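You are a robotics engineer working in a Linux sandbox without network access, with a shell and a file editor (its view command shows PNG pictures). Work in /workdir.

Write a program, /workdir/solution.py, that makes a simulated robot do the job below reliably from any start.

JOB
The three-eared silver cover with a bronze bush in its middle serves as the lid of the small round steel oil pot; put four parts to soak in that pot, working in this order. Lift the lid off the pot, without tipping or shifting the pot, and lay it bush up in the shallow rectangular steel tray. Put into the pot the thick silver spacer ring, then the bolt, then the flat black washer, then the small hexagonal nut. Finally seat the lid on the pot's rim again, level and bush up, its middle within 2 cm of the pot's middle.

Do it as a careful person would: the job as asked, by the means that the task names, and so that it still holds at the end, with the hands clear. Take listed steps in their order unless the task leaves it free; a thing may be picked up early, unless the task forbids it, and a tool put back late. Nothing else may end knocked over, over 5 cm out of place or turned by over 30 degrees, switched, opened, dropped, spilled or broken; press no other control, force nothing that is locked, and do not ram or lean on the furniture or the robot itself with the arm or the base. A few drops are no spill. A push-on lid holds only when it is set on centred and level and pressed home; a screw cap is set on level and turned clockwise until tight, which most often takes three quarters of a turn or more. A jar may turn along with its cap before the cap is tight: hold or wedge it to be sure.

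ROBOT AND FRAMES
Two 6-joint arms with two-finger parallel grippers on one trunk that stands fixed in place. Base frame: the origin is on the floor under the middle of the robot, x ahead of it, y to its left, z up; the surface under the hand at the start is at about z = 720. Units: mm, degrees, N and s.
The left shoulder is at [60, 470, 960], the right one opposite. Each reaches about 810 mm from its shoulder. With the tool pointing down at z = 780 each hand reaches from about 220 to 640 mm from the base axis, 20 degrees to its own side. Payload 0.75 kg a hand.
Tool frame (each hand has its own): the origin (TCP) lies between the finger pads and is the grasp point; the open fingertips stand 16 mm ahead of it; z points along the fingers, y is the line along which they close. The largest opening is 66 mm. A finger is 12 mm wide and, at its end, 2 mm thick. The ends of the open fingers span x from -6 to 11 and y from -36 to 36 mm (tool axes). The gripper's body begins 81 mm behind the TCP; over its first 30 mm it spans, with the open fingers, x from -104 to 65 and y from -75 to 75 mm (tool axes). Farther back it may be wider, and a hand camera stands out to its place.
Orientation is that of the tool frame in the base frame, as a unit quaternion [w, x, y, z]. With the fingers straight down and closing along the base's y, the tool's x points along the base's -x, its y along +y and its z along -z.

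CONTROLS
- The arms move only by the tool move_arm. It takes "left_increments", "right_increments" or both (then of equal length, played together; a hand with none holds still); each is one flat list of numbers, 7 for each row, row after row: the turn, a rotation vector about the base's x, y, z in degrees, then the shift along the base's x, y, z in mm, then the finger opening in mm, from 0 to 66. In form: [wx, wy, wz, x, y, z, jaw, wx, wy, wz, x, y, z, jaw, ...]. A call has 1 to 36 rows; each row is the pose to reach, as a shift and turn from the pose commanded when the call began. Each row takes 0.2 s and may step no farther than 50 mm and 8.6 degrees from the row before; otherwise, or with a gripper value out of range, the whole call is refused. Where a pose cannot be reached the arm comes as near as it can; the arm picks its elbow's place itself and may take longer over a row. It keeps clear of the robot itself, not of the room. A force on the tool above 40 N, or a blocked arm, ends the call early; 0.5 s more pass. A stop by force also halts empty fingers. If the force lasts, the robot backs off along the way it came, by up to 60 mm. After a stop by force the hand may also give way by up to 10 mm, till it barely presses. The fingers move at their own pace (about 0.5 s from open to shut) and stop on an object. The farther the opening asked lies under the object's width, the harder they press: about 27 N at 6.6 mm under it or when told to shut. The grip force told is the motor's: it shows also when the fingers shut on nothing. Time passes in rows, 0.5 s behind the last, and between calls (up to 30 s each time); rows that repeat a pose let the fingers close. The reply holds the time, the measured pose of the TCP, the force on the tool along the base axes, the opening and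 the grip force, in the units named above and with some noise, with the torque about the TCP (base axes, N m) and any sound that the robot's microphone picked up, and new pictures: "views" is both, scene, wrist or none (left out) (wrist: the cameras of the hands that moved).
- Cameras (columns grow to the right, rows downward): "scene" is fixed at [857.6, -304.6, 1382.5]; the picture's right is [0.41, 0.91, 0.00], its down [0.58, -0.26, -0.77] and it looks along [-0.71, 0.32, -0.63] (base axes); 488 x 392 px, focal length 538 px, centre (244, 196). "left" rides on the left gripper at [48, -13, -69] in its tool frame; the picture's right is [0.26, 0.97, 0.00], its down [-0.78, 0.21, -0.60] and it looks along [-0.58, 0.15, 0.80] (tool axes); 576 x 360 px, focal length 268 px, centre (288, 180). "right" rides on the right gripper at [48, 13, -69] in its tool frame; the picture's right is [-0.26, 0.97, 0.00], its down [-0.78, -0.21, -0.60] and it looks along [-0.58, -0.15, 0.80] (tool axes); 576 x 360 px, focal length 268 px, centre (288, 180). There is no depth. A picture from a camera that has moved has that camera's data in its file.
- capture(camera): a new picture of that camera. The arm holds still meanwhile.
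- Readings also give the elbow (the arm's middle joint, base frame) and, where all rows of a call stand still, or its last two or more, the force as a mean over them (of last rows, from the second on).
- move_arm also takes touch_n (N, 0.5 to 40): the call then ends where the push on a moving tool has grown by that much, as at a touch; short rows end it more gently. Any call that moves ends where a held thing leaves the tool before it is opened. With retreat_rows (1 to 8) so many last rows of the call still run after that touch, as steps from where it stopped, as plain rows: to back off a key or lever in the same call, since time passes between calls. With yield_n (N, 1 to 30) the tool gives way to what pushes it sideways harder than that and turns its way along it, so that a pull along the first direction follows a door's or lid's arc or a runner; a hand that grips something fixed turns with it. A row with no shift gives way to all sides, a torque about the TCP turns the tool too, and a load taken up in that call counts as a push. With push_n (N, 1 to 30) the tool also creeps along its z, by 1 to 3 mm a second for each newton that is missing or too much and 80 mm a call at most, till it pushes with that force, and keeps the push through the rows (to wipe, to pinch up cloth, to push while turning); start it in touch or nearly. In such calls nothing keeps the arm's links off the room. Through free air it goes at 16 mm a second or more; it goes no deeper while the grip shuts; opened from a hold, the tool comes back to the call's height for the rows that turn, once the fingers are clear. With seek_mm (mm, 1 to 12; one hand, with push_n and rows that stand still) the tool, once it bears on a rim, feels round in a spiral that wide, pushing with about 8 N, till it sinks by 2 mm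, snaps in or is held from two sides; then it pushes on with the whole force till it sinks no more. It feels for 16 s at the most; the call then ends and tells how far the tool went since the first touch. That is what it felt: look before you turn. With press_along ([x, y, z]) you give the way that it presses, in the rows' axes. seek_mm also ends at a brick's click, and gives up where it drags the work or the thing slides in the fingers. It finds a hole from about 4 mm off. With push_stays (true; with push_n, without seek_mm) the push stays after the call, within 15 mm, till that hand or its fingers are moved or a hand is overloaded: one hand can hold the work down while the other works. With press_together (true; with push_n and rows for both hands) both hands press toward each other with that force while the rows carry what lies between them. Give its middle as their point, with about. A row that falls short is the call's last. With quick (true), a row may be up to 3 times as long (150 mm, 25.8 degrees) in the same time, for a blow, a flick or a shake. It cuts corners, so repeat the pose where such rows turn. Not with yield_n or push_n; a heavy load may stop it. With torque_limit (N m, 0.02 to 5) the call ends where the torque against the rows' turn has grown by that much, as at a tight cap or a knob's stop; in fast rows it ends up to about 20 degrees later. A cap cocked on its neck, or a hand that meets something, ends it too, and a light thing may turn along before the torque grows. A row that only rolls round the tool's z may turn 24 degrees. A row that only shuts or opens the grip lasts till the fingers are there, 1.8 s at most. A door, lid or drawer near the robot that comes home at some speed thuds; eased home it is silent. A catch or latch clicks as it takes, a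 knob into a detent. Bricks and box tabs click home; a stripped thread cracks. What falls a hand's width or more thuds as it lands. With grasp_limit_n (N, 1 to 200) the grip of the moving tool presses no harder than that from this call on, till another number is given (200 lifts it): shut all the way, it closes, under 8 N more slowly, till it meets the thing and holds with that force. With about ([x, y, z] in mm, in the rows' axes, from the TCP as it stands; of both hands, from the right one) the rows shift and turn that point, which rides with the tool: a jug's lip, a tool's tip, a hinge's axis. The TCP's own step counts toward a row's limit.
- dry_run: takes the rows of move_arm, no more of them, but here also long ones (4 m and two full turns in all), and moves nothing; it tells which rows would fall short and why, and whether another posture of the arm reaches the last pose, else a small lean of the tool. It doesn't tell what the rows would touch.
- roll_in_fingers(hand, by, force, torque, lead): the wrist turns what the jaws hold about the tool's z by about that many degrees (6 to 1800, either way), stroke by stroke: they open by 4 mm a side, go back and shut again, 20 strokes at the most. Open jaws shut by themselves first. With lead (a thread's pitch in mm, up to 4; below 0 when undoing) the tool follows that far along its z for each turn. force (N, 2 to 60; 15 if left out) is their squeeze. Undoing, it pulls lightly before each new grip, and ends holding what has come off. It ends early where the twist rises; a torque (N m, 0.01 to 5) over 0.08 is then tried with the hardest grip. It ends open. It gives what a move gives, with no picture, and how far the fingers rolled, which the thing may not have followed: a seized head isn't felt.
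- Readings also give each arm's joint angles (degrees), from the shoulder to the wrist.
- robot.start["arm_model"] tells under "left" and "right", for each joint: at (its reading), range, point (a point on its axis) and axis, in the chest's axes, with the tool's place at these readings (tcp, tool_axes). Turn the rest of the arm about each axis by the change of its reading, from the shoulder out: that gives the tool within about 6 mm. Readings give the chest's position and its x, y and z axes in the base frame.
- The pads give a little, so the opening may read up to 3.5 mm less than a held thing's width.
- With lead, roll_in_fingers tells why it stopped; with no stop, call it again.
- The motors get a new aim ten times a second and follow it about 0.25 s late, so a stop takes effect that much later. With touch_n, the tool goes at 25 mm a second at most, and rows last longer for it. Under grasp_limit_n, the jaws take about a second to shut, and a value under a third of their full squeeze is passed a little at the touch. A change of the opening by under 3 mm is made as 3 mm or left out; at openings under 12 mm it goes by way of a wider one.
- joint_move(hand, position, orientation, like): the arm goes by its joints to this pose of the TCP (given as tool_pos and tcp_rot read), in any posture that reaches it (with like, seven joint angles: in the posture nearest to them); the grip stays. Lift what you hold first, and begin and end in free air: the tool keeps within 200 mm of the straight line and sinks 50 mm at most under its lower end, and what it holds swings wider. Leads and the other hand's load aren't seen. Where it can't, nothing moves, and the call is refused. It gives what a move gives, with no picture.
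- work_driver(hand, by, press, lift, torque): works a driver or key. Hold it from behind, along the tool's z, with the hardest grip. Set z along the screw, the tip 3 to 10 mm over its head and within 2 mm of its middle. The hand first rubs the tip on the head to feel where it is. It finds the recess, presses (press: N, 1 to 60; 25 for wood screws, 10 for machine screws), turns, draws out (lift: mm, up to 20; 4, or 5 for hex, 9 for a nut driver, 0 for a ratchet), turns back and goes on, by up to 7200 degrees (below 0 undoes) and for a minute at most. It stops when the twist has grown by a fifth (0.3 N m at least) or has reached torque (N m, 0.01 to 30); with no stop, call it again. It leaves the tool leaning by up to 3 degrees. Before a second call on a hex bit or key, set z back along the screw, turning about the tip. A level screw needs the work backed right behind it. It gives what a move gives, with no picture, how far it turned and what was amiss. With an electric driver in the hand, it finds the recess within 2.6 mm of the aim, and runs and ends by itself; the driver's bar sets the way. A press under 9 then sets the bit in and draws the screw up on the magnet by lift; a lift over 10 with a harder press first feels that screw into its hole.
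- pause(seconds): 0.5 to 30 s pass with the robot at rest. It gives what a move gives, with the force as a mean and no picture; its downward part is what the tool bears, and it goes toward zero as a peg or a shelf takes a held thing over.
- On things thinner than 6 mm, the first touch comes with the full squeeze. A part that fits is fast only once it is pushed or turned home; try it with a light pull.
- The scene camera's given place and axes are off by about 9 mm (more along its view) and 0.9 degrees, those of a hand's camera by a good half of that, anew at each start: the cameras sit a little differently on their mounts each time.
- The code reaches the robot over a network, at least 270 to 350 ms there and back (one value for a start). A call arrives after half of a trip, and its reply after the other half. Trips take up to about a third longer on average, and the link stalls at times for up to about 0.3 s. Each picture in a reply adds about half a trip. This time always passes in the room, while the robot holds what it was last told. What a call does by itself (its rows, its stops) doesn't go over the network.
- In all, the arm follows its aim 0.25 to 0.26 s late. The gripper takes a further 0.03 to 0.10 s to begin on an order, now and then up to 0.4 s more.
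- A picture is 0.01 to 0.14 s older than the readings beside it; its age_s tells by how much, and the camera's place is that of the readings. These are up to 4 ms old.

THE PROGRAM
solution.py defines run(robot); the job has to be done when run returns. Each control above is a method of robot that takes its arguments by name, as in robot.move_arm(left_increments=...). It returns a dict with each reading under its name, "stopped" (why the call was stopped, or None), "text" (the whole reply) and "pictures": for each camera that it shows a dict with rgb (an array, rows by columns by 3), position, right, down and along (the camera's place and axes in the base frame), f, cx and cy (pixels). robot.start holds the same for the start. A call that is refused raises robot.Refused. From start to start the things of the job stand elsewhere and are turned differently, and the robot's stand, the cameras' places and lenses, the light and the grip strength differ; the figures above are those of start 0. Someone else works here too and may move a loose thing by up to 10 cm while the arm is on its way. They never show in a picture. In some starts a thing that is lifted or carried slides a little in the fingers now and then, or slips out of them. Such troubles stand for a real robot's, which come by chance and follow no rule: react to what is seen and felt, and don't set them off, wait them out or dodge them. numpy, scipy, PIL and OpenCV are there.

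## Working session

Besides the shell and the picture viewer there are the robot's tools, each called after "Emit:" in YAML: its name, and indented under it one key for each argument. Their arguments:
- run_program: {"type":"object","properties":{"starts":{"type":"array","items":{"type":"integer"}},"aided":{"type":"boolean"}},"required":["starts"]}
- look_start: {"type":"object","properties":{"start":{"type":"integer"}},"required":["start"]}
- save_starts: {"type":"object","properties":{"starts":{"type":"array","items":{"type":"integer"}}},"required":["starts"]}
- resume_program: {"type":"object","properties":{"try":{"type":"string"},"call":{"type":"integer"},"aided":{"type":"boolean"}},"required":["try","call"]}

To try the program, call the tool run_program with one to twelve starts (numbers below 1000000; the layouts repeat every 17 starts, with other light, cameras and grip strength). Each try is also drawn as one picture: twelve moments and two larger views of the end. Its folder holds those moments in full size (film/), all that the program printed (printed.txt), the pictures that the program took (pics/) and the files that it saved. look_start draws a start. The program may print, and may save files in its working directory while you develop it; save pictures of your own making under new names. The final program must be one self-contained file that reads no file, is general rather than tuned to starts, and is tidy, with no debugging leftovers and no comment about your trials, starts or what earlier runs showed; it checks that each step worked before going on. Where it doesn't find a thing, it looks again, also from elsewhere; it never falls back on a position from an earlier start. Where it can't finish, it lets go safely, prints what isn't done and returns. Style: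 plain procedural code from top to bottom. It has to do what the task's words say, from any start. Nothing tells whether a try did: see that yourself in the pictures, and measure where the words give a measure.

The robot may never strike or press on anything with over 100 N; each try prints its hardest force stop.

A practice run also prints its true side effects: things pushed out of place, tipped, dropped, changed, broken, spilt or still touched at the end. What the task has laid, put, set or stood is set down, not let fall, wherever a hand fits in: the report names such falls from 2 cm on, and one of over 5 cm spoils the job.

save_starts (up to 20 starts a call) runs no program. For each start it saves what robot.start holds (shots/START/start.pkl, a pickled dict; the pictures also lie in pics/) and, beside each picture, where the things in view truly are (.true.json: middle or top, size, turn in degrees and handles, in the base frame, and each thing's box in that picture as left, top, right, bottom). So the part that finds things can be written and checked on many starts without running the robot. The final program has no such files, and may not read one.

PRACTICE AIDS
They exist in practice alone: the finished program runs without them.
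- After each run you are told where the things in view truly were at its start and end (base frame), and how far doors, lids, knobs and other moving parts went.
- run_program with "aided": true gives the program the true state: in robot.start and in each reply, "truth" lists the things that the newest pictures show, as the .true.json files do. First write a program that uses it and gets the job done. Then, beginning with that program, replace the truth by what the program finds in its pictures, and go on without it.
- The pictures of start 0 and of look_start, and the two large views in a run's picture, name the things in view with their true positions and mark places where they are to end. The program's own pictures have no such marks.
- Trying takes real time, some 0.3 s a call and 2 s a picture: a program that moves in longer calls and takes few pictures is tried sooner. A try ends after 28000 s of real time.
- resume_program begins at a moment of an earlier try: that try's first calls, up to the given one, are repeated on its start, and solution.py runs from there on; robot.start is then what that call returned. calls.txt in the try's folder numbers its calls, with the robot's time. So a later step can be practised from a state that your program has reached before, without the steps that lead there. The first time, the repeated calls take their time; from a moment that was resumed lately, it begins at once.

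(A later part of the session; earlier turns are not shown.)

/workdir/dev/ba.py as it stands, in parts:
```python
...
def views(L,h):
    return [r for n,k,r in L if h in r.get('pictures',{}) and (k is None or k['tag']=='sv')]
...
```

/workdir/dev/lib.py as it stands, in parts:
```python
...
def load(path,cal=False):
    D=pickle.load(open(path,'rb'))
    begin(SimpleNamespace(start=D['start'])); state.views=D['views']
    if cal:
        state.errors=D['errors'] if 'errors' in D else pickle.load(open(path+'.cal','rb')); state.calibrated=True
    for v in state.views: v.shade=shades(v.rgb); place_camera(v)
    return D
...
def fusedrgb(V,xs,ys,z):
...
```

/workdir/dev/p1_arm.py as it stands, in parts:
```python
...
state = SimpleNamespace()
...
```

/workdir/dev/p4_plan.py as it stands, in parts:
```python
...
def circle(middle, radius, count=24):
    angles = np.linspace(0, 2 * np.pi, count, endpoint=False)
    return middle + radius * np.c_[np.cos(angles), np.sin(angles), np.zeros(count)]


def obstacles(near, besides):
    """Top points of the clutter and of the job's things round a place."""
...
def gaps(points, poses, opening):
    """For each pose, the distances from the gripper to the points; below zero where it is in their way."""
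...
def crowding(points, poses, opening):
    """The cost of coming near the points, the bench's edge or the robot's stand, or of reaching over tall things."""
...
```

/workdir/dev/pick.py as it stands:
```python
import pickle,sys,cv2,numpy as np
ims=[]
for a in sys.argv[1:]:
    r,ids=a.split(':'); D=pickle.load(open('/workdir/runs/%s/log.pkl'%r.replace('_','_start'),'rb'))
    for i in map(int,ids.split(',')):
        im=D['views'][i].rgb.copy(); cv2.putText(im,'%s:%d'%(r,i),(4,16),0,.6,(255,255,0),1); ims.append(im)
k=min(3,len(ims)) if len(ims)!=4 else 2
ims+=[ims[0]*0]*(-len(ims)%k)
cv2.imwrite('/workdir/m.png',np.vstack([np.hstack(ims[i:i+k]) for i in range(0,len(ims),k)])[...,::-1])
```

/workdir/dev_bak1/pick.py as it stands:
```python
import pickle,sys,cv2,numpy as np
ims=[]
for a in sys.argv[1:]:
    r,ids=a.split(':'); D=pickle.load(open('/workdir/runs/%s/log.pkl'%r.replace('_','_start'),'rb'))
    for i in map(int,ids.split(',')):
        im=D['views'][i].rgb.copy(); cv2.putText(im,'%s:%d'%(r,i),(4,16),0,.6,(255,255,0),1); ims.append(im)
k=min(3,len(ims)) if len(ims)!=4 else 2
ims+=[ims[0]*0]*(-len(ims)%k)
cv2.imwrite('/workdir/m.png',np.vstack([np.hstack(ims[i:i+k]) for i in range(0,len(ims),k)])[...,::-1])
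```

Emit:
run_program:
  starts: [34,37,40,42,44,46]
  aided: true

```text
start 34: the program ran to its end; ended at 1245 s after 544 calls; force stops 0; side effects: none; picture: runs/016_start34/film.png
truly, at the start (base frame, mm): bearing end cover middle [400.0, -40.0, 780.0], turned -90.0 degrees; steel drip tray top [313.0, 227.0, 723.0], turned 7.0 degrees; steel spacer middle [325.0, -94.0, 728.0], turned 87.0 degrees; assembly oil pot middle [400.0, -40.0, 745.0], turned -90.0 degrees; bolt middle [327.0, -323.0, 729.0], turned -76.0 degrees; black steel washer middle [262.0, -214.0, 721.0], turned 49.0 degrees; nut middle [289.0, 69.0, 724.0], turned -73.0 degrees; gauge power key middle [578.0, -330.0, 855.0], slid to -0.0 (shut 0.0, open 2.0); bronze bush middle [400.0, -40.0, 791.0], slid to 0.0 (shut 0.0, open 11.0); gauge lifting lever middle [595.0, -374.0, 858.0], turned to -0.0 degrees (shut 0.0, open 60.0); gauge plunger middle [590.0, -330.0, 801.0], slid to -0.0 (shut 0.0, open 37.0); steel drip tray middle [313.0, 227.0, 732.0], turned 7.0 degrees; black clamp lever middle [530.0, 29.0, 794.0], turned to 0.0 degrees (shut 0.0, open 90.0); red air valve middle [546.0, 170.0, 794.0], turned to 90.0 degrees (shut 0.0, open 90.0)
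truly, at the end (base frame, mm): bearing end cover middle [400.0, -44.0, 780.0], turned -81.0 degrees; steel drip tray top [313.0, 227.0, 723.0], turned 7.0 degrees; steel spacer middle [329.0, -113.0, 728.0], turned 94.0 degrees; assembly oil pot middle [400.0, -40.0, 745.0], turned -90.0 degrees; bolt middle [320.0, -303.0, 727.0], turned -82.0 degrees; black steel washer middle [288.0, -179.0, 721.0], turned 48.0 degrees; nut middle [328.0, -43.0, 724.0], turned -67.0 degrees; bronze bush middle [400.0, -44.0, 791.0], slid to 0.0 (shut 0.0, open 11.0); black clamp lever middle [530.0, 29.0, 794.0], turned to 0.0 degrees (shut 0.0, open 90.0); gauge plunger middle [590.0, -330.0, 801.0], slid to -0.0 (shut 0.0, open 37.0); steel drip tray middle [313.0, 227.0, 732.0], turned 7.0 degrees; taper roller bearing middle [510.0, 360.0, 735.0], turned -30.0 degrees; taper roller bearing middle [510.0, 280.0, 735.0], turned 0.0 degrees; red air valve middle [546.0, 170.0, 794.0], turned to 90.0 degrees (shut 0.0, open 90.0); blue parts tray middle [560.0, 400.0, 729.0], turned -90.0 degrees; bearing outer ring middle [605.0, 438.0, 732.0], turned -90.0 degrees
truly, parts that move: gauge power key slides from 0 (shut) to 2 (open) mm: -0 at the start, -0 to -0 on the way, -0 at the end; bronze bush slides from 0 (shut) to 11 (open) mm: 0 at the start, 0 to 0 on the way, 0 at the end; gauge lifting lever turns from 0 (shut) to 60 (open) degrees: -0 at the start, -0 to -0 on the way, -0 at the end; gauge plunger slides from 0 (shut) to 37 (open) mm: -0 at the start, -0 to -0 on the way, -0 at the end; black clamp lever turns from 0 (shut) to 90 (open) degrees: 0 at the start, 0 to 0 on the way, 0 at the end; red air valve turns from 0 (shut) to 90 (open) degrees: 90 at the start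, 90 to 90 on the way, 90 at the end; bolts drawer slides from 0 (shut) to 360 (open) mm: 0 at the start, 0 to 0 on the way, 0 at the end; plugs drawer slides from 0 (shut) to 360 (open) mm: 0 at the start, 0 to 0 on the way, 0 at the end

start 37: the program ran to its end; ended at 822 s after 362 calls; force stops 1, the hardest at 40 N; side effects: end cover tipped; end cover was dropped, not set down; picture: runs/016_start37/film.png
truly, at the start (base frame, mm): bearing end cover middle [400.0, -36.0, 780.0], turned -90.0 degrees; steel drip tray top [318.0, 213.0, 723.0], turned -111.0 degrees; steel spacer middle [402.0, -171.0, 728.0], turned 169.0 degrees; assembly oil pot middle [400.0, -36.0, 745.0], turned -90.0 degrees; bolt middle [398.0, -274.0, 729.0], turned -95.0 degrees; black steel washer middle [322.0, -136.0, 721.0], turned -79.0 degrees; nut middle [282.0, 3.0, 724.0], turned 22.0 degrees; bronze bush middle [400.0, -36.0, 791.0], slid to 0.0 (shut 0.0, open 11.0); red air valve middle [546.0, 120.0, 794.0], turned to 90.0 degrees (shut 0.0, open 90.0); black clamp lever middle [530.0, -21.0, 794.0], turned to 0.0 degrees (shut 0.0, open 90.0); steel drip tray middle [318.0, 213.0, 732.0], turned -111.0 degrees; gauge power key middle [578.0, -380.0, 855.0], slid to -0.0 (shut 0.0, open 2.0); taper roller bearing middle [510.0, 284.0, 735.0], turned 0.0 degrees; gauge lifting lever middle [595.0, -424.0, 858.0], turned to -0.0 degrees (shut 0.0, open 60.0); gauge plunger middle [590.0, -380.0, 801.0], slid to -0.0 (shut 0.0, open 37.0); bearing outer ring middle [605.0, 282.0, 732.0], turned -90.0 degrees
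truly, at the end (base frame, mm): bearing end cover middle [324.0, 77.0, 745.0], turned 135.0 degrees; steel drip tray top [318.0, 214.0, 723.0], turned -111.0 degrees; steel spacer middle [360.0, -197.0, 728.0], turned 171.0 degrees; assembly oil pot middle [400.0, -36.0, 745.0], turned -89.0 degrees; bolt middle [452.0, -300.0, 725.0], turned -127.0 degrees; black steel washer middle [331.0, -155.0, 721.0], turned -57.0 degrees; nut middle [303.0, -4.0, 728.0], turned 65.0 degrees; bronze bush middle [331.0, 75.0, 737.0], slid to 0.0 (shut 0.0, open 11.0); steel drip tray middle [318.0, 214.0, 732.0], turned -111.0 degrees; red air valve middle [546.0, 120.0, 794.0], turned to 90.0 degrees (shut 0.0, open 90.0); black clamp lever middle [530.0, -21.0, 794.0], turned to 0.0 degrees (shut 0.0, open 90.0); taper roller bearing middle [510.0, 284.0, 735.0], turned 0.0 degrees; gauge power key middle [578.0, -380.0, 855.0], slid to -0.0 (shut 0.0, open 2.0); gauge lifting lever middle [595.0, -424.0, 858.0], turned to -0.0 degrees (shut 0.0, open 60.0); gauge plunger middle [590.0, -380.0, 801.0], slid to -0.0 (shut 0.0, open 37.0); bearing outer ring middle [605.0, 282.0, 732.0], turned -90.0 degrees
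truly, parts that move: bronze bush slides from 0 (shut) to 11 (open) mm: 0 at the start, 0 to 0 on the way, 0 at the end; red air valve turns from 0 (shut) to 90 (open) degrees: 90 at the start, 90 to 90 on the way, 90 at the end; black clamp lever turns from 0 (shut) to 90 (open) degrees: 0 at the start, 0 to 0 on the way, 0 at the end; gauge power key slides from 0 (shut) to 2 (open) mm: -0 at the start, -0 to -0 on the way, -0 at the end; gauge lifting lever turns from 0 (shut) to 60 (open) degrees: -0 at the start, -0 to -0 on the way, -0 at the end; gauge plunger slides from 0 (shut) to 37 (open) mm: -0 at the start, -0 to -0 on the way, -0 at the end; bolts drawer slides from 0 (shut) to 360 (open) mm: 0 at the start, 0 to 0 on the way, 0 at the end; plugs drawer slides from 0 (shut) to 360 (open) mm: 0 at the start, 0 to 0 on the way, 0 at the end

start 40: the program ran to its end; ended at 924 s after 407 calls; force stops 0; side effects: nut on the floor; picture: runs/016_start40/film.png
truly, at the start (base frame, mm): bearing end cover middle [400.0, -25.0, 780.0], turned -90.0 degrees; steel drip tray top [312.0, 297.0, 723.0], turned -155.0 degrees; steel spacer middle [338.0, -146.0, 728.0], turned -140.0 degrees; assembly oil pot middle [400.0, -25.0, 745.0], turned -90.0 degrees; bolt middle [381.0, -338.0, 729.0], turned 72.0 degrees; black steel washer middle [268.0, -85.0, 721.0], turned 139.0 degrees; nut middle [356.0, 40.0, 724.0], turned 79.0 degrees; bronze bush middle [400.0, -25.0, 791.0], slid to 0.0 (shut 0.0, open 11.0); gauge power key middle [578.0, -380.0, 855.0], slid to -0.0 (shut 0.0, open 2.0); gauge lifting lever middle [595.0, -424.0, 858.0], turned to -0.0 degrees (shut 0.0, open 60.0); black clamp lever middle [530.0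, -21.0, 794.0], turned to 0.0 degrees (shut 0.0, open 90.0); red air valve middle [546.0, 120.0, 794.0], turned to 90.0 degrees (shut 0.0, open 90.0); gauge plunger middle [590.0, -380.0, 801.0], slid to -0.0 (shut 0.0, open 37.0); steel drip tray middle [312.0, 297.0, 732.0], turned -155.0 degrees
truly, at the end (base frame, mm): bearing end cover middle [399.0, -23.0, 780.0], turned -91.0 degrees; steel drip tray top [312.0, 297.0, 723.0], turned -155.0 degrees; steel spacer middle [362.0, -156.0, 728.0], turned -134.0 degrees; assembly oil pot middle [400.0, -25.0, 745.0], turned -90.0 degrees; bolt middle [380.0, -336.0, 729.0], turned 73.0 degrees; black steel washer middle [281.0, -99.0, 721.0], turned 140.0 degrees; bronze bush middle [399.0, -23.0, 791.0], slid to 0.0 (shut 0.0, open 11.0); red air valve middle [546.0, 120.0, 794.0], turned to 90.0 degrees (shut 0.0, open 90.0); gauge power key middle [578.0, -380.0, 855.0], slid to -0.0 (shut 0.0, open 2.0); steel drip tray middle [312.0, 297.0, 732.0], turned -155.0 degrees; black clamp lever middle [530.0, -21.0, 794.0], turned to 0.0 degrees (shut 0.0, open 90.0); gauge lifting lever middle [595.0, -424.0, 858.0], turned to -0.0 degrees (shut 0.0, open 60.0); gauge plunger middle [590.0, -380.0, 801.0], slid to -0.0 (shut 0.0, open 37.0); taper roller bearing middle [510.0, 295.0, 735.0], turned 0.0 degrees; taper roller bearing middle [510.0, 375.0, 735.0], turned -30.0 degrees; bearing outer ring middle [605.0, 293.0, 732.0], turned -90.0 degrees
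truly, parts that move: bronze bush slides from 0 (shut) to 11 (open) mm: 0 at the start, 0 to 0 on the way, 0 at the end; gauge power key slides from 0 (shut) to 2 (open) mm: -0 at the start, -0 to -0 on the way, -0 at the end; gauge lifting lever turns from 0 (shut) to 60 (open) degrees: -0 at the start, -0 to -0 on the way, -0 at the end; black clamp lever turns from 0 (shut) to 90 (open) degrees: 0 at the start, 0 to 0 on the way, 0 at the end; red air valve turns from 0 (shut) to 90 (open) degrees: 90 at the start, 90 to 90 on the way, 90 at the end; gauge plunger slides from 0 (shut) to 37 (open) mm: -0 at the start, -0 to -0 on the way, -0 at the end; bolts drawer slides from 0 (shut) to 360 (open) mm: 0 at the start, 0 to 0 on the way, 0 at the end; plugs drawer slides from 0 (shut) to 360 (open) mm: 0 at the start, 0 to 0 on the way, 0 at the end
Traceback (most recent call last):
  File "solution.py", line 1155, in run
    _run(R())
    ~~~~^^^^^
  File "solution.py", line 1213, in _experiment
    lay_lid('pot', POT_HEIGHT, 7)
    ~~~~~~~^^^^^^^^^^^^^^^^^^^^^^
  File "solution.py", line 1116, in g
    r = f(*a, **k)
  File "solution.py", line 1002, in lay_lid
    search(onto, goal)
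    ~~~~~~^^^^^^^^^^^^
  File "solution.py", line 861, in search
    raise RuntimeError(f"the {name} is nowhere to be seen")
RuntimeError: the pot is nowhere to be seen

start 42: the program ran to its end; ended at 976 s after 440 calls; force stops 2, the hardest at 43 N; side effects: end cover tipped; end cover was dropped, not set down; picture: runs/016_start42/film.png
truly, at the start (base frame, mm): bearing end cover middle [334.0, 50.0, 780.0], turned -90.0 degrees; steel drip tray top [274.0, 230.0, 723.0], turned -90.0 degrees; steel spacer middle [315.0, -75.0, 728.0], turned -29.0 degrees; assembly oil pot middle [334.0, 50.0, 745.0], turned -90.0 degrees; bolt middle [365.0, -169.0, 729.0], turned 144.0 degrees; black steel washer middle [267.0, 45.0, 721.0], turned -82.0 degrees; nut middle [256.0, 112.0, 724.0], turned -119.0 degrees; bronze bush middle [334.0, 50.0, 791.0], slid to 0.0 (shut 0.0, open 11.0); red air valve middle [546.0, 170.0, 794.0], turned to 90.0 degrees (shut 0.0, open 90.0); steel drip tray middle [274.0, 230.0, 732.0], turned -90.0 degrees; gauge power key middle [578.0, -330.0, 855.0], slid to -0.0 (shut 0.0, open 2.0); black clamp lever middle [530.0, 29.0, 794.0], turned to 0.0 degrees (shut 0.0, open 90.0); gauge plunger middle [590.0, -330.0, 801.0], slid to -0.0 (shut 0.0, open 37.0); taper roller bearing middle [444.0, 370.0, 735.0], turned 0.0 degrees; gauge lifting lever middle [595.0, -374.0, 858.0], turned to -0.0 degrees (shut 0.0, open 60.0); bearing outer ring middle [539.0, 368.0, 732.0], turned -90.0 degrees
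truly, at the end (base frame, mm): bearing end cover middle [323.0, 120.0, 749.0], turned 62.0 degrees; steel drip tray top [271.0, 227.0, 723.0], turned -88.0 degrees; steel spacer middle [312.0, -119.0, 728.0], turned -7.0 degrees; assembly oil pot middle [334.0, 48.0, 745.0], turned -90.0 degrees; bolt middle [358.0, -128.0, 729.0], turned 138.0 degrees; black steel washer middle [255.0, 39.0, 721.0], turned -67.0 degrees; bronze bush middle [323.0, 128.0, 742.0], slid to 0.0 (shut 0.0, open 11.0); steel drip tray middle [271.0, 227.0, 732.0], turned -88.0 degrees; black clamp lever middle [530.0, 29.0, 794.0], turned to 0.0 degrees (shut 0.0, open 90.0); red air valve middle [546.0, 170.0, 794.0], turned to 90.0 degrees (shut 0.0, open 90.0); gauge power key middle [578.0, -330.0, 855.0], slid to -0.0 (shut 0.0, open 2.0); gauge lifting lever middle [595.0, -374.0, 858.0], turned to -0.0 degrees (shut 0.0, open 60.0); taper roller bearing middle [444.0, 370.0, 735.0], turned 0.0 degrees; gauge plunger middle [590.0, -330.0, 801.0], slid to -0.0 (shut 0.0, open 37.0); bearing outer ring middle [539.0, 368.0, 732.0], turned -90.0 degrees; taper roller bearing middle [444.0, 450.0, 735.0], turned -30.0 degrees
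truly, parts that move: bronze bush slides from 0 (shut) to 11 (open) mm: 0 at the start, 0 to 0 on the way, 0 at the end; red air valve turns from 0 (shut) to 90 (open) degrees: 90 at the start, 90 to 90 on the way, 90 at the end; gauge power key slides from 0 (shut) to 2 (open) mm: -0 at the start, -0 to -0 on the way, -0 at the end; black clamp lever turns from 0 (shut) to 90 (open) degrees: 0 at the start, 0 to 0 on the way, 0 at the end; gauge plunger slides from 0 (shut) to 37 (open) mm: -0 at the start, -0 to -0 on the way, -0 at the end; gauge lifting lever turns from 0 (shut) to 60 (open) degrees: -0 at the start, -0 to -0 on the way, -0 at the end; bolts drawer slides from 0 (shut) to 360 (open) mm: 0 at the start, 0 to 0 on the way, 0 at the end; plugs drawer slides from 0 (shut) to 360 (open) mm: 0 at the start, 0 to 0 on the way, 0 at the end

start 44: the program ran to its end; ended at 1154 s after 531 calls; force stops 0; side effects: none; picture: runs/016_start44/film.png
truly, at the start (base frame, mm): bearing end cover middle [490.0, 50.0, 780.0], turned -90.0 degrees; steel drip tray top [419.0, 252.0, 723.0], turned -88.0 degrees; steel spacer middle [357.0, -92.0, 728.0], turned 5.0 degrees; assembly oil pot middle [490.0, 50.0, 745.0], turned -90.0 degrees; bolt middle [412.0, -280.0, 729.0], turned 12.0 degrees; black steel washer middle [354.0, -2.0, 721.0], turned 162.0 degrees; nut middle [387.0, 76.0, 724.0], turned -100.0 degrees; bronze bush middle [490.0, 50.0, 791.0], slid to 0.0 (shut 0.0, open 11.0); steel drip tray middle [419.0, 252.0, 732.0], turned -88.0 degrees; red air valve middle [696.0, 170.0, 794.0], turned to 90.0 degrees (shut 0.0, open 90.0); black clamp lever middle [680.0, 29.0, 794.0], turned to 0.0 degrees (shut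 0.0, open 90.0); taper roller bearing middle [600.0, 370.0, 735.0], turned 0.0 degrees; plugs drawer middle [486.0, 230.0, 597.0], slid to 0.0 (shut 0.0, open 360.0); bearing outer ring middle [695.0, 368.0, 732.0], turned -90.0 degrees
truly, at the end (base frame, mm): bearing end cover middle [491.0, 49.0, 780.0], turned -106.0 degrees; steel drip tray top [419.0, 252.0, 723.0], turned -88.0 degrees; steel spacer middle [368.0, -80.0, 728.0], turned 4.0 degrees; assembly oil pot middle [490.0, 49.0, 745.0], turned -91.0 degrees; bolt middle [417.0, -262.0, 728.0], turned 15.0 degrees; black steel washer middle [363.0, 5.0, 721.0], turned 171.0 degrees; nut middle [402.0, 35.0, 724.0], turned 77.0 degrees; bronze bush middle [491.0, 49.0, 791.0], slid to 0.0 (shut 0.0, open 11.0); red air valve middle [696.0, 170.0, 794.0], turned to 90.0 degrees (shut 0.0, open 90.0); black clamp lever middle [680.0, 29.0, 794.0], turned to 0.0 degrees (shut 0.0, open 90.0); steel drip tray middle [419.0, 252.0, 732.0], turned -88.0 degrees; gauge power key middle [728.0, -330.0, 855.0], slid to -0.0 (shut 0.0, open 2.0); bolts drawer middle [486.0, -270.0, 597.0], slid to 0.0 (shut 0.0, open 360.0); gauge lifting lever middle [745.0, -375.0, 858.0], turned to -0.0 degrees (shut 0.0, open 60.0)
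truly, parts that move: bronze bush slides from 0 (shut) to 11 (open) mm: 0 at the start, 0 to 0 on the way, 0 at the end; red air valve turns from 0 (shut) to 90 (open) degrees: 90 at the start, 90 to 90 on the way, 90 at the end; black clamp lever turns from 0 (shut) to 90 (open) degrees: 0 at the start, 0 to 0 on the way, 0 at the end; plugs drawer slides from 0 (shut) to 360 (open) mm: 0 at the start, 0 to 0 on the way, 0 at the end; bolts drawer slides from 0 (shut) to 360 (open) mm: 0 at the start, 0 to 0 on the way, 0 at the end; gauge power key slides from 0 (shut) to 2 (open) mm: -0 at the start, -0 to -0 on the way, -0 at the end; gauge plunger slides from 0 (shut) to 37 (open) mm: -0 at the start, -0 to -0 on the way, -0 at the end; gauge lifting lever turns from 0 (shut) to 60 (open) degrees: -0 at the start, -0 to -0 on the way, -0 at the end

start 46: the program ran to its end; ended at 1436 s after 633 calls; force stops 0; side effects: none; picture: runs/016_start46/film.png
truly, at the start (base frame, mm): bearing end cover middle [400.0, -50.0, 780.0], turned -90.0 degrees; steel drip tray top [320.0, 248.0, 723.0], turned 173.0 degrees; steel spacer middle [529.0, -179.0, 728.0], turned 159.0 degrees; assembly oil pot middle [400.0, -50.0, 745.0], turned -90.0 degrees; bolt middle [283.0, -133.0, 729.0], turned -47.0 degrees; bronze bush middle [400.0, -50.0, 791.0], slid to 0.0 (shut 0.0, open 11.0); red air valve middle [596.0, 70.0, 794.0], turned to 90.0 degrees (shut 0.0, open 90.0); black clamp lever middle [580.0, -71.0, 794.0], turned to 0.0 degrees (shut 0.0, open 90.0); steel drip tray middle [320.0, 248.0, 732.0], turned 173.0 degrees; gauge power key middle [628.0, -430.0, 855.0], slid to -0.0 (shut 0.0, open 2.0); taper roller bearing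 middle [510.0, 270.0, 735.0], turned 0.0 degrees; gauge plunger middle [640.0, -430.0, 801.0], slid to -0.0 (shut 0.0, open 37.0)
truly, at the end (base frame, mm): bearing end cover middle [403.0, -56.0, 780.0], turned -103.0 degrees; steel drip tray top [320.0, 248.0, 723.0], turned 173.0 degrees; steel spacer middle [530.0, -177.0, 728.0], turned 160.0 degrees; assembly oil pot middle [400.0, -50.0, 745.0], turned -90.0 degrees; bolt middle [297.0, -142.0, 729.0], turned -42.0 degrees; black steel washer middle [266.0, -229.0, 721.0], turned -4.0 degrees; nut middle [354.0, -202.0, 724.0], turned -120.0 degrees; bronze bush middle [403.0, -56.0, 791.0], slid to 0.0 (shut 0.0, open 11.0); black clamp lever middle [580.0, -71.0, 794.0], turned to 0.0 degrees (shut 0.0, open 90.0); red air valve middle [596.0, 70.0, 794.0], turned to 90.0 degrees (shut 0.0, open 90.0); steel drip tray middle [320.0, 248.0, 732.0], turned 173.0 degrees; taper roller bearing middle [510.0, 350.0, 735.0], turned -30.0 degrees; taper roller bearing middle [510.0, 270.0, 735.0], turned 0.0 degrees; taper roller bearing middle [510.0, 430.0, 735.0], turned -60.0 degrees; gauge plunger middle [640.0, -430.0, 801.0], slid to -0.0 (shut 0.0, open 37.0); blue parts tray middle [560.0, 390.0, 729.0], turned -90.0 degrees
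truly, parts that move: bronze bush slides from 0 (shut) to 11 (open) mm: 0 at the start, 0 to 0 on the way, 0 at the end; red air valve turns from 0 (shut) to 90 (open) degrees: 90 at the start, 90 to 90 on the way, 90 at the end; black clamp lever turns from 0 (shut) to 90 (open) degrees: 0 at the start, 0 to 0 on the way, 0 at the end; gauge power key slides from 0 (shut) to 2 (open) mm: -0 at the start, -0 to -0 on the way, -0 at the end; gauge plunger slides from 0 (shut) to 37 (open) mm: -0 at the start, -0 to -0 on the way, -0 at the end; bolts drawer slides from 0 (shut) to 360 (open) mm: 0 at the start, 0 to 0 on the way, 0 at the end; plugs drawer slides from 0 (shut) to 360 (open) mm: 0 at the start, 0 to 0 on the way, 0 at the end; gauge lifting lever turns from 0 (shut) to 60 (open) degrees: -0 at the start, -0 to -0 on the way, -0 at the end
```

```bash
cd /workdir && for d in runs/016_start*; do echo == $d; grep -E "RESULT|DROP lid" $d/trace.txt | cut -c11-190; done
```

```text
== runs/016_start34
RESULT nut [289.0, 70.0, 724.0] tilt 0 found nut[289.8  66.6 717.3] y40 s0.80
RESULT nut [306.0, 59.0, 724.0] tilt 0 found nut[305.7  54.8 717.3] y18 s0.75
RESULT nut [324.0, -24.0, 724.0] tilt 0 found nut[324.7 -25.4 717.3] y50 s0.77
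RESULT nut [328.0, -43.0, 724.0] tilt 0 found nut[328.2 -44.7 717.3] y-2 s0.75
RESULT spacer [331.0, -114.0, 728.0] tilt 0 found spacer[ 329.7 -115.2  717.3] y0 s0.78
RESULT spacer [332.0, -112.0, 728.0] tilt 0 found spacer[ 330.5 -113.5  717.3] y0 s0.79
RESULT spacer [329.0, -113.0, 728.0] tilt 0 found spacer[ 327.9 -114.3  717.3] y0 s0.77
RESULT washer [284.0, -185.0, 721.0] tilt 0 found washer[ 281.6 -185.7  717.3] y0 s0.82
RESULT washer [288.0, -179.0, 721.0] tilt 0 found washer[ 285.9 -180.1  717.3] y0 s0.81
RESULT bolt [313.0, -325.0, 727.0] tilt 60 found bolt[ 309.1 -325.7  717.3] y284 s0.58
RESULT bolt [320.0, -303.0, 727.0] tilt 60 found bolt[ 317.  -305.1  717.3] y282 s0.57
DROP lid after 35
RESULT lid [392.0, -21.0, 780.0] tilt 0 bush [392.0, -21.0, 791.0] pot [400.0, -40.0, 745.0] found lid[391.4 -25.5 766.3] y0 s0.73
DROP lid after 65
RESULT lid [392.0, -16.0, 780.0] tilt 0 bush [392.0, -16.0, 791.0] pot [400.0, -40.0, 745.0] found lid[390.7 -20.9 766.2] y0 s0.73
 DROP lid after 41
 RESULT lid [400.0, -29.0, 780.0] tilt 0 bush [400.0, -29.0, 791.0] pot [400.0, -40.0, 745.0] found lid[398.9 -33.7 766.1] y0 s0.74
 DROP lid after 42
 RESULT lid [391.0, -21.0, 780.0] tilt 0 bush [391.0, -21.0, 791.0] pot [400.0, -40.0, 745.0] found lid[390.  -25.9 766.2] y0 s0.74
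== runs/016_start37
RESULT nut [282.0, 4.0, 724.0] tilt 0 found nut[287.3   2.3 719.8] y20 s0.75
RESULT nut [286.0, 5.0, 724.0] tilt 0 found nut[290.5   3.9 719.8] y28 s0.71
RESULT nut [303.0, -4.0, 728.0] tilt 90 found None
RESULT spacer [375.0, -178.0, 728.0] tilt 0 found spacer[ 379.6 -180.   719.8] y0 s0.76
RESULT spacer [359.0, -198.0, 728.0] tilt 0 found spacer[ 364.6 -199.8  719.8] y0 s0.67
RESULT spacer [360.0, -197.0, 728.0] tilt 0 found spacer[ 365.  -199.2  719.8] y0 s0.72
RESULT washer [323.0, -139.0, 721.0] tilt 0 found washer[ 327.8 -140.9  719.8] y0 s0.80
RESULT washer [331.0, -155.0, 721.0] tilt 0 found washer[ 336.  -156.5  719.8] y0 s0.80
RESULT bolt [471.0, -296.0, 727.0] tilt 60 found bolt[ 477.7 -299.7  719.8] y230 s0.53
RESULT bolt [452.0, -300.0, 725.0] tilt 172 found bolt[ 457.2 -302.6  719.8] y232 s0.50
DROP lid after 34
RESULT lid [396.0, -25.0, 780.0] tilt 0 bush [396.0, -25.0, 791.0] pot [400.0, -36.0, 745.0] found lid[400.5 -26.  770.4] y0 s0.74
DROP lid after 69
RESULT lid [324.0, 77.0, 745.0] tilt 138 bush [331.0, 75.0, 737.0] pot [400.0, -36.0, 745.0] found None
== runs/016_start40
RESULT nut [356.0, 41.0, 724.0] tilt 0 found nut[360.4  40.9 721. ] y18 s0.77
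RESULT nut [357.0, 17.0, 724.0] tilt 0 found nut[361.6  16.9 721. ] y18 s0.68
RESULT nut [357.0, 10.0, 724.0] tilt 0 found nut[362.1  10.2 721. ] y15 s0.67
RESULT nut [216.0, 82.0, 4.0] tilt 180 found None
RESULT spacer [325.0, -155.0, 728.0] tilt 0 found spacer[ 329.2 -154.9  721. ] y0 s0.77
RESULT spacer [326.0, -148.0, 728.0] tilt 0 found spacer[ 329.9 -147.4  721. ] y0 s0.77
RESULT spacer [362.0, -156.0, 728.0] tilt 0 found spacer[ 366.3 -155.9  721. ] y0 s0.75
RESULT washer [268.0, -84.0, 721.0] tilt 0 found washer[271.5 -83.6 721. ] y0 s0.73
RESULT washer [281.0, -99.0, 721.0] tilt 0 found washer[284.4 -98.2 721. ] y0 s0.67
RESULT bolt [380.0, -337.0, 729.0] tilt 0 found bolt[ 383.8 -336.4  721. ] y74 s0.52
RESULT bolt [380.0, -336.0, 729.0] tilt 0 found bolt[ 383.7 -335.4  721. ] y75 s0.52
DROP lid after 21
RESULT lid [400.0, -25.0, 780.0] tilt 0 bush [400.0, -25.0, 791.0] pot [400.0, -25.0, 745.0] found lid[403.6 -25.4 771.5] y0 s0.68
== runs/016_start42
RESULT nut [258.0, 114.0, 724.0] tilt 0 found nut[263.4 113.9 719.2] y-2 s0.81
RESULT nut [258.0, 116.0, 724.0] tilt 0 found nut[263.9 116.  719.2] y-2 s0.79
RESULT nut [222.0, 135.0, 724.0] tilt 0 found nut[228.1 136.4 719.2] y32 s0.58
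RESULT nut the nut can't be gripped
RESULT spacer [295.0, -88.0, 728.0] tilt 0 found spacer[298.5 -88.9 719.2] y0 s0.81
RESULT spacer [300.0, -95.0, 728.0] tilt 0 found spacer[303.4 -95.8 719.2] y0 s0.80
RESULT spacer [312.0, -119.0, 728.0] tilt 0 found spacer[ 314.9 -120.3  719.2] y0 s0.79
RESULT washer [255.0, 42.0, 721.0] tilt 0 found washer[260.2  42.2 719.2] y0 s0.81
RESULT washer [255.0, 39.0, 721.0] tilt 0 found washer[260.1  39.9 719.2] y0 s0.72
RESULT bolt [365.0, -154.0, 729.0] tilt 0 found bolt[ 367.6 -155.8  719.2] y140 s0.57
RESULT bolt [358.0, -128.0, 729.0] tilt 0 found bolt[ 361.5 -129.7  719.2] y140 s0.56
DROP lid after 82
RESULT lid [323.0, 120.0, 749.0] tilt 131 bush [323.0, 128.0, 742.0] pot [334.0, 48.0, 745.0] found None
== runs/016_start44
RESULT nut [382.0, 100.0, 724.0] tilt 180 found nut[374.7 100.9 717.4] y20 s0.71
RESULT nut [383.0, 101.0, 724.0] tilt 180 found nut[375.3 102.4 717.4] y20 s0.71
RESULT nut [384.0, 100.0, 724.0] tilt 180 found nut[376.3 101.6 717.4] y22 s0.72
RESULT nut [402.0, 35.0, 724.0] tilt 180 found nut[395.   36.5 717.4] y18 s0.66
RESULT spacer [358.0, -94.0, 728.0] tilt 0 found spacer[351.5 -92.4 717.4] y0 s0.71
RESULT spacer [357.0, -91.0, 728.0] tilt 0 found spacer[349.3 -89.3 717.4] y0 s0.74
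RESULT spacer [368.0, -80.0, 728.0] tilt 0 found spacer[360.8 -77.3 717.4] y0 s0.69
RESULT washer [341.0, -4.0, 721.0] tilt 0 found washer[333.   -2.6 717.4] y0 s0.64
RESULT washer [363.0, 5.0, 721.0] tilt 0 found washer[355.1   6.5 717.4] y0 s0.79
RESULT bolt [414.0, -273.0, 729.0] tilt 0 found bolt[ 407.5 -270.8  717.4] y16 s0.49
RESULT bolt [417.0, -262.0, 728.0] tilt 60 found bolt[ 411.1 -261.   717.4] y12 s0.50
DROP lid after 41
RESULT lid [486.0, 59.0, 780.0] tilt 0 bush [486.0, 59.0, 791.0] pot [490.0, 50.0, 745.0] found lid[477.8  61.  767.8] y0 s0.78
DROP lid after 55
RESULT lid [480.0, 71.0, 780.0] tilt 0 bush [480.0, 71.0, 791.0] pot [490.0, 50.0, 745.0] found lid[471.8  72.7 767.7] y0 s0.76
DROP lid after 27
RESULT lid [489.0, 54.0, 780.0] tilt 0 bush [489.0, 54.0, 791.0] pot [490.0, 50.0, 745.0] found lid[480.6  55.8 767.7] y0 s0.77
 DROP lid after 54
 RESULT lid [482.0, 66.0, 780.0] tilt 0 bush [482.0, 66.0, 791.0] pot [490.0, 50.0, 745.0] found lid[474.3  68.4 767.8] y0 s0.77
== runs/016_start46
RESULT nut [346.0, -168.0, 724.0] tilt 0 found nut[ 350.6 -166.   719.5] y2 s0.74
RESULT nut [348.0, -179.0, 724.0] tilt 0 found nut[ 353.2 -177.3  719.5] y2 s0.73
RESULT nut [352.0, -181.0, 724.0] tilt 0 found nut[ 356.4 -179.2  719.5] y-2 s0.72
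RESULT nut [354.0, -202.0, 724.0] tilt 0 found nut[ 359.2 -200.7  719.5] y2 s0.72
RESULT spacer [535.0, -180.0, 728.0] tilt 0 found spacer[ 539.  -177.2  719.5] y0 s0.72
RESULT spacer [529.0, -177.0, 728.0] tilt 0 found spacer[ 533.1 -174.4  719.5] y0 s0.73
RESULT spacer the spacer can't be gripped
RESULT washer [266.0, -230.0, 721.0] tilt 0 found washer[ 270.9 -229.3  719.5] y0 s0.84
RESULT washer [266.0, -229.0, 721.0] tilt 0 found washer[ 271.3 -228.5  719.5] y0 s0.85
RESULT bolt [296.0, -143.0, 729.0] tilt 0 found bolt[ 300.2 -141.7  719.5] y318 s0.58
RESULT bolt [297.0, -142.0, 729.0] tilt 0 found bolt[ 302.1 -141.5  719.5] y318 s0.55
DROP lid after 67
RESULT lid [392.0, -22.0, 780.0] tilt 0 bush [392.0, -22.0, 791.0] pot [400.0, -50.0, 745.0] found lid[394.  -20.1 769.8] y0 s0.73
 DROP lid after 25
 RESULT lid [399.0, -48.0, 780.0] tilt 0 bush [399.0, -48.0, 791.0] pot [400.0, -50.0, 745.0] found lid[401.  -46.7 770.4] y0 s0.70
 DROP lid after 34
 RESULT lid [399.0, -45.0, 780.0] tilt 0 bush [399.0, -45.0, 791.0] pot [400.0, -50.0, 745.0] found lid[400.8 -42.9 769.5] y0 s0.71
 DROP lid after 58
 RESULT lid [394.0, -28.0, 780.0] tilt 0 bush [394.0, -28.0, 791.0] pot [400.0, -50.0, 745.0] found lid[396.5 -25.9 769.8] y0 s0.74
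```

```bash
cd /workdir; echo 46; grep -A40 "RESULT spacer \[529" runs/016_start46/trace.txt | grep -vE "allowed|look_round|set_jaw|rise" | cut -c1-150 | head -14; echo 42; grep -A200 "RESULT nut \[222" runs/016_start42/trace.txt | grep -vE "allowed|look_round|rise|find nut \[3" | cut -c1-160 | head -36; echo 40; grep -E "still_there|find pot|watch" runs/016_start40/trace.txt | cut -c1-150; echo 37; grep -B3 -A1 STOP runs/016_start37/trace.txt | cut -c1-200
```

```text
46
183 431.9 RESULT spacer [529.0, -177.0, 728.0] tilt 0 found spacer[ 533.1 -174.4  719.5] y0 s0.73
188 439.8 look right close_in view 50
188 439.8 find spacer [1] [ 533.1 -174.4  719.5] 30 719.5 -> spacer[ 533.1 -174.   719.5] y0 s0.74 
190 442.8 look right close_in view 51
190 442.8 close_in right spacer [ 533.1 -174.4  727.7  110.     3.     0. ] -> [ 532.8 -173.7  727.7  110.     3.     0. ] 
191 445.6 lower right [ 532.8 -173.7  727.7  110.     3.     0. ] -> 7.7 miss [ 5.9 -1.2  7.7] w 58.0 F [-1. -4. 10.]
191 445.6 take right spacer [ 533.1 -174.4  727.5  110.     3.     0. ] -> False 
201 471.0 find spacer [3] [ 532.8 -173.7  719.5] 130 719.5  -> spacer[ 532.8 -174.6  719.5] y0 s0.72 
201 471.0 seek spacer [ 532.8 -173.7  719.5] -> True 
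206 479.9 look right close_in view 55
206 479.9 find spacer [1] [ 532.8 -174.6  719.5] 30 719.5 -> spacer[ 532.9 -174.1  719.5] y0 s0.72 
208 482.8 look right close_in view 56
208 482.8 close_in right spacer [ 532.8 -174.6  727.7  110.     3.     0. ] -> [ 532.8 -173.9  727.7  110.     3.     0. ] 
209 485.5 lower right [ 532.8 -173.9  727.7  110.     3.     0. ] -> 8.6 miss [ 6.6 -0.3  8.6] w 58.7 F [-20. -14.  10.]
42
113 268.9 RESULT nut [222.0, 135.0, 724.0] tilt 0 found nut[228.1 136.4 719.2] y32 s0.58
114 268.9 DRY left hand would fall short: row 3 (row 3: the arm would meet the robot's body; short by 39.0 mm and 0.0 degrees; no clear posture reaches the last
119 283.2 look left close_in view 35
119 283.2 find nut [1] [228.1 136.4 719.2] 30 719.2 -> nut[228.1 134.5 719.2] y58 s0.68 
121 286.1 look left close_in view 36
121 286.1 close_in left nut [228.1 136.4 722.8 -87.5   6.  -12. ] -> [228.1 133.5 722.8 -87.5   6.  -12. ] 
122 286.1 STOP ["left hand out of reach, approached as far as the arm can: row 5 (row 5: the arm would meet the robot's body; short by 5.0 mm and 0.0 degrees)"]
122 288.6 lower left [228.1 133.5 722.8 -87.5   6.  -12. ] -> 8.7 miss [ 2.8 -0.   8.7] w 32.0 F [-5. 10. 12.]
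122 288.6 take left nut [228.1 136.4 720.7 -87.5   6.  -12. ] -> False 
124 291.0 set_jaw left 32 -> None miss [ 3.1 -0.6  8.7] w 32.0 F [-4.  9. 12.]
131 309.2 seek nut [228.1 133.5 719.2] -> True 
136 319.5 look left close_in view 40
136 319.5 find nut [1] [228.  135.1 719.2] 30 719.2 -> nut[228.8 133.9 719.2] y48 s0.65 
138 322.3 look left close_in view 41
138 322.3 close_in left nut [ 228.   135.1  723.3 -112.5   12.   -12. ] -> [ 228.8  133.3  723.3 -112.5   12.   -12. ] 
139 322.3    truth nut [222.0, 133.0, 724.0] yaw 7.0 tilt 0 
139 322.3    MOVED steel drip tray [272.0, 228.0, 732.0] yaw -89.0 tilt 0 from [274.0, 230.0, 732.0], hand 106 away
139 322.3 STOP stopped in row 6 (left hand): the force on the tool passed its limit at 40 N (the readings are from after the stop); the commanded pose is now th
139 324.8 lower left [ 228.8  133.3  723.3 -112.5   12.   -12. ] -> 19.7 miss [ 6.4 -2.2 19.7] w 32.2 F [-2. -1.  2.]
139 324.8 take left nut [ 228.   135.1  720.7 -112.5   12.   -12. ] -> False 
141 327.3 set_jaw left 32 -> None miss [ 6.5 -2.2 19.8] w 32.2 F [ 1. -3.  1.]
148 346.2 seek nut [228.8 133.3 719.2] -> True 
153 356.7 look left close_in view 45
153 356.7 find nut [1] [227.9 134.  719.2] 30 719.2 -> nut[228.6 131.7 719.2] y52 s0.51 
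155 359.4 look left close_in view 46
155 359.4 close_in left nut [ 227.9  134.   723.3 -117.5   12.   -12. ] -> [ 229.2  132.   723.3 -127.5   12.   -12. ] 
156 359.4    truth nut [221.0, 130.0, 724.0] yaw 3.0 tilt 0 
156 359.4    MOVED steel drip tray [271.0, 225.0, 732.0] yaw -88.0 tilt 0 from [272.0, 228.0, 732.0], hand 105 away
156 359.4 STOP stopped in row 7 (left hand): the force on the tool passed its limit at 43 N (the readings are from after the stop); the commanded pose is now th
156 362.2 lower left [ 229.2  132.   723.3 -127.5   12.   -12. ] -> 18.7 miss [ 6.1 -2.4 18.7] w 32.5 F [-1.  1.  4.]
156 362.2 take left nut [ 227.9  134.   720.7 -117.5   12.   -12. ] -> False 
158 364.6 set_jaw left 32 -> None miss [ 6.  -2.5 19. ] w 32.5 F [-1.  0.  3.]
165 384.0 seek nut [229.2 132.  719.2] -> True 
166 384.0 DRY left hand would fall short: row 3 (row 3: the arm would meet the robot's body; short by 37.0 mm and 0.0 degrees; no clear posture reaches the last
167 384.0 DRY left hand would fall short: row 2, 3 (row 2: the arm would meet the robot's body; short by 9.0 mm and 0.0 degrees; no clear posture reaches the la
168 384.0 DRY left hand would fall short: row 3 (row 3: the arm would meet the robot's body; short by 20.0 mm and 0.0 degrees; no clear posture reaches the last
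40
339 767.8 look left watch view 83
340 773.2 find pot [1] [403.5 -24.9 721. ] 30 721.0 -> pot[403.1 -21.5 721. ] y0 s0.42 
340 773.2 still_there pot view -> True 
364 826.6 find pot [3] [403.5 -24.9 771. ] 130 721.0 -> None 
407 923.5 find pot [20] [440.   0.] 450 721.0 -> None 
37
273 619.4 put_back -> [ 477.9 -293.3  719.8] 
275 622.7 look right look_round view 67
277 628.1 look right look_round view 68
278 628.1 STOP stopped in row 30 (right hand): the force on the tool passed its limit at 40 N (the readings are from after the stop); the commanded pose is now the measured one
281 639.8 look right look_round view 69
```

```bash
cd /workdir && python3 dev/pick.py 016_46:49,50,51 016_42:34,41,46; grep -E "lower right|truth steel spacer|close_in right spacer" runs/016_start46/trace.txt | cut -c1-140 | head -14; awk '$1>=340 && $1<=358' runs/016_start40/trace.txt | grep -vE "look|find" | cut -c1-140
```

```text
 53 146.9 lower right [ 339.5 -130.   721.4   55.     6.     0. ] -> 1.1 miss [1.2 1.9 1.1] w 32.0 F [-5. -6.  6.]
 76 199.0 lower right [ 351.7 -166.3  721.4   57.5    6.     0. ] -> 0.6 miss [ 0.4 -0.2  0.6] w 32.0 F [-8. -7.  8.]
 99 250.2 lower right [ 354.3 -177.5  721.4   57.5    6.     0. ] -> 0.6 miss [0.1 0.2 0.6] w 32.0 F [-9. -8.  9.]
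122 300.8 lower right [ 357.6 -179.2  721.4   57.5    6.     0. ] -> 0.8 miss [-0.5  1.8  0.8] w 32.0 F [-7. -6. 10.]
144 345.6 close_in right spacer [ 533.7 -176.5  727.9  100.     6.     0. ] -> [ 533.2 -175.6  727.9  100.     6.     0. ] 
145 348.5 lower right [ 533.2 -175.6  727.9  100.     6.     0. ] -> 2.1 miss [2.  0.5 2.1] w 60.1 F [-15.  -9.   5.]
147 349.6    truth steel spacer [534.0, -179.0, 730.0] yaw 167.0 tilt 0 
148 351.3    truth steel spacer [534.0, -179.0, 744.0] yaw 167.0 tilt 1 
167 394.0 close_in right spacer [ 539.  -177.2  727.9   90.     6.     0. ] -> [ 539.  -176.6  727.9   90.     6.     0. ] 
168 396.8 lower right [ 539.  -176.6  727.9   90.     6.     0. ] -> 1.1 miss [0.4 1.5 1.1] w 60.1 F [-10.  -6.   5.]
170 397.8    truth steel spacer [536.0, -182.0, 728.0] yaw 159.0 tilt 0 
171 399.5    truth steel spacer [535.0, -183.0, 740.0] yaw 159.0 tilt 0 
190 442.8 close_in right spacer [ 533.1 -174.4  727.7  110.     3.     0. ] -> [ 532.8 -173.7  727.7  110.     3.     0. ] 
191 445.6 lower right [ 532.8 -173.7  727.7  110.     3.     0. ] -> 7.7 miss [ 5.9 -1.2  7.7] w 58.0 F [-1. -4. 10.]
340 773.2 still_there pot view -> True 
342 773.2    truth bearing end cover [402.0, -25.0, 791.0] yaw -92.0 tilt 0 
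342 776.4 lower right [404.3 -27.8 789.5  50.    3.    0. ] -> 4.1 miss [0.4 1.3 4.1] w 53.0 F [2. 4. 3.]
342 776.4 set_down right lid [404.3 -27.8 782.5  50.    3.    0. ] -> False 
342 776.4 lower_lid right [403.5 -24.9 782.5  50.    3.    0. ] pot [403.5 -24.9 771. ] -> False 
343 776.4    truth bearing end cover [404.0, -24.0, 808.0] yaw -91.0 tilt 0 
343 778.4 rise right 15 -> None miss [1.1 1.2 1.8] w 53.0 F [ 4.  4. -9.]
344 778.4    truth bearing end cover [401.0, -25.0, 803.0] yaw -91.0 tilt 0 
344 780.3 carry right lid [401.7 -25.1 783.   50.5   3.1   0. ] -> True miss [ 1.4 -1.2  1.1] w 53.0 F [-11. -17.  -1.]
345 780.3    truth bearing end cover [399.0, -23.0, 789.0] yaw -91.0 tilt 0 
345 782.1 lower right [401.7 -25.1 790.   50.5   3.1   0. ] -> 1.8 miss [-0.3  0.7  1.8] w 53.0 F [2. 2. 4.]
346 782.1    truth bearing end cover [398.0, -23.0, 785.0] yaw -91.0 tilt 0 
346 783.6 lower right [401.7 -25.1 788.2  50.5   3.1   0. ] -> -0.3 miss [-1.1  0.6 -0.3] w 53.0 F [-18. -22.  -1.]
347 783.6    truth bearing end cover [399.0, -23.0, 782.0] yaw -91.0 tilt 0 
347 785.2 lower right [401.7 -25.1 784.5  50.5   3.1   0. ] -> 0.9 miss [-0.1  0.4  0.9] w 53.0 F [2. 4. 3.]
348 785.2    truth bearing end cover [399.0, -24.0, 780.0] yaw -91.0 tilt 0 
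348 786.7 lower right [401.7 -25.1 780.9  50.5   3.1   0. ] -> 2.2 miss [-0.3 -0.2  2.2] w 53.0 F [-16. -21.   4.]
349 788.3 lower right [401.7 -25.1 777.3  50.5   3.1   0. ] -> 5.8 miss [0.2 0.2 5.8] w 53.0 F [-12. -15.   8.]
349 788.3 feel_down right [401.7 -25.1 770.   50.5   3.1   0. ] -> True miss [0.2 0.2 5.8] w 53.0 F [-12. -15.   8.]
349 788.3 set_down right lid [401.7 -25.1 783.   50.5   3.1   0. ] -> True 
351 791.2 set_jaw right 66 -> None miss [0.4 1.5 5.9] w 65.9 F [12. 18. -2.]
352 794.1 rise right 50 -> None miss [0.1 1.4 2.9] w 65.9 F [-4. -4. -8.]
352 794.1 put_back -> [401.9 -24.9 721. ] 
358 809.8 at_best_height lid[401.9 -23.1 771. ] y0 s0.75 [3] 12 -> lid[401.8 -23.2 771.3] y0 s0.75 
358 809.8 seek lid [401.9 -24.9 721. ] -> True 
```

View /workdir/m.png

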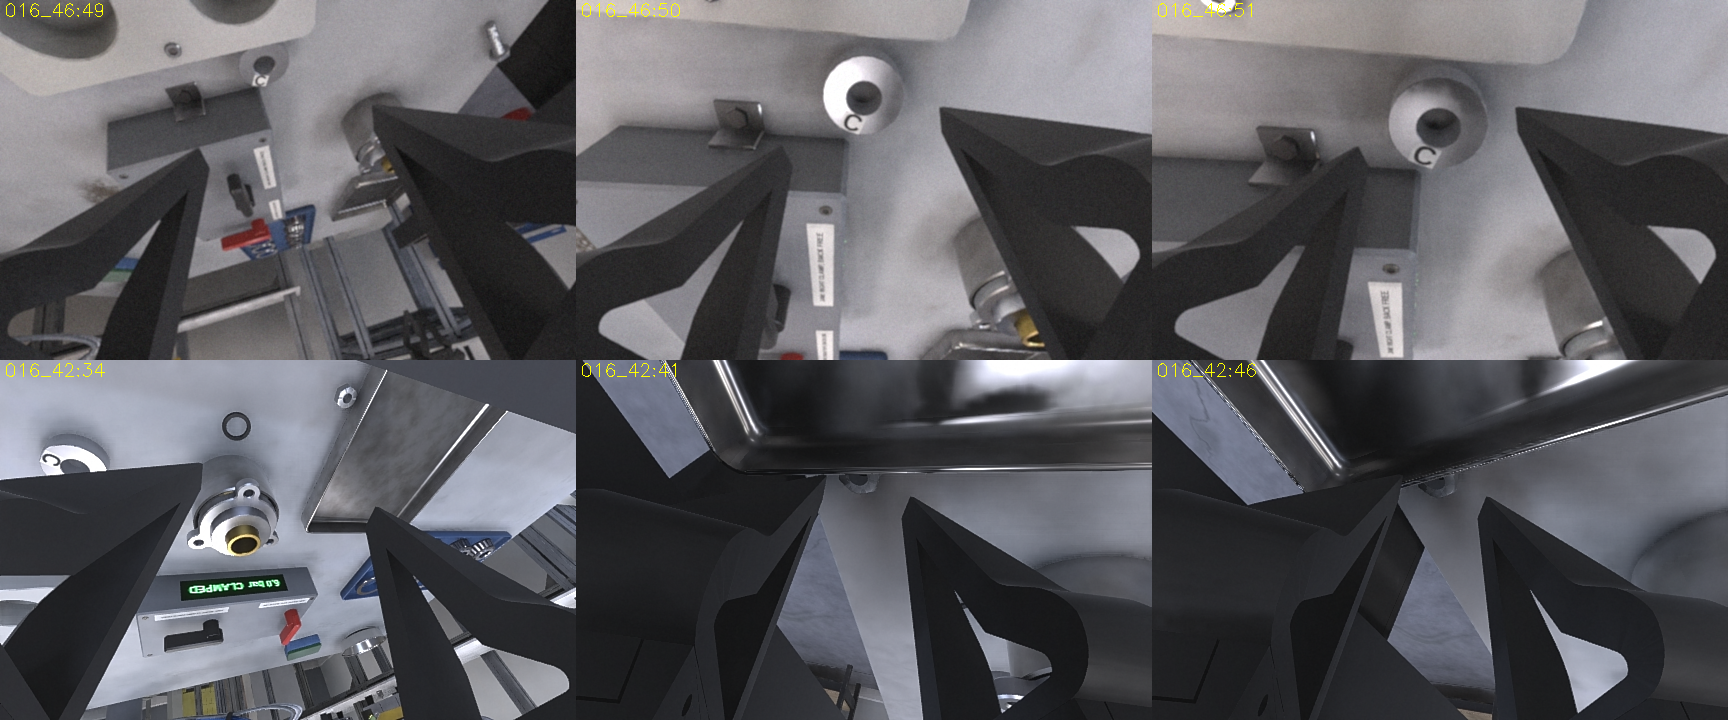

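```bash
cd /workdir && cat > dev/t25.py <<'E'
exec(open('/workdir/dev/lib.py').read())
D=load('/workdir/runs/016_start46/log.pkl',True); state.bench=b=D['bench']; state.things=D['things']; state.clutter=C=D['clutter']
P=np.array([532.8,-173.7,b]); state.things['spacer'].place=P
pts=obstacles(P,['spacer'])
for pose in ([532.8,-173.7,727.7,110,3,0],[533.2,-175.6,727.9,100,6,0],[539,-176.6,727.9,90,6,0]):
    g=gaps(pts,np.array([pose],float),60)[0]; i=np.argsort(g)[:5]; print(pose,g[i],pts[i]-[0,0,b],crowding(pts,np.array([pose],float),60))
s=3; xs=P[0]+np.arange(-90,90,1/s); ys=P[1]+np.arange(-90,90,1/s)
ims=[]
for z in (b+2,b+66):
    im=fusedrgb(state.views[:20],xs,ys,z)[...,::-1].copy()
    for p in pts[np.argsort(pts[:,2])]:
        h=(p[2]-b); c=(255,0,0) if h<7 else (0,200,0) if h<30 else (0,200,255) if h<55 else (0,0,255)
        cv2.circle(im,(int((p[1]-ys[0])*s),int((p[0]-xs[0])*s)),2,c,-1)
    ims.append(im)
cv2.imwrite('/workdir/m.png',np.hstack(ims))
E
python3 dev/t25.py
```

```text
[532.8, -173.7, 727.7, 110, 3, 0] [4.45 4.52 4.57 4.71 4.77] [[ 584. -112.   88.]
 [ 580. -112.   88.]
 [ 588. -108.   88.]
 [ 586. -106.   88.]
 [ 588. -104.   88.]] [5.48]
[533.2, -175.6, 727.9, 100, 6, 0] [3.01 4.96 4.99 5.98 6.77] [[ 500. -174.    8.]
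 [ 500. -176.    4.]
 [ 496. -170.   16.]
 [ 494. -168.   20.]
 [ 500. -170.    8.]] [4.77]
[539, -176.6, 727.9, 90, 6, 0] [5.83 7.39 7.4  7.41 7.41] [[ 500. -168.   12.]
 [ 506. -186.    0.]
 [ 500. -174.    8.]
 [ 496. -170.   16.]
 [ 494. -168.   20.]] [2.14]
```

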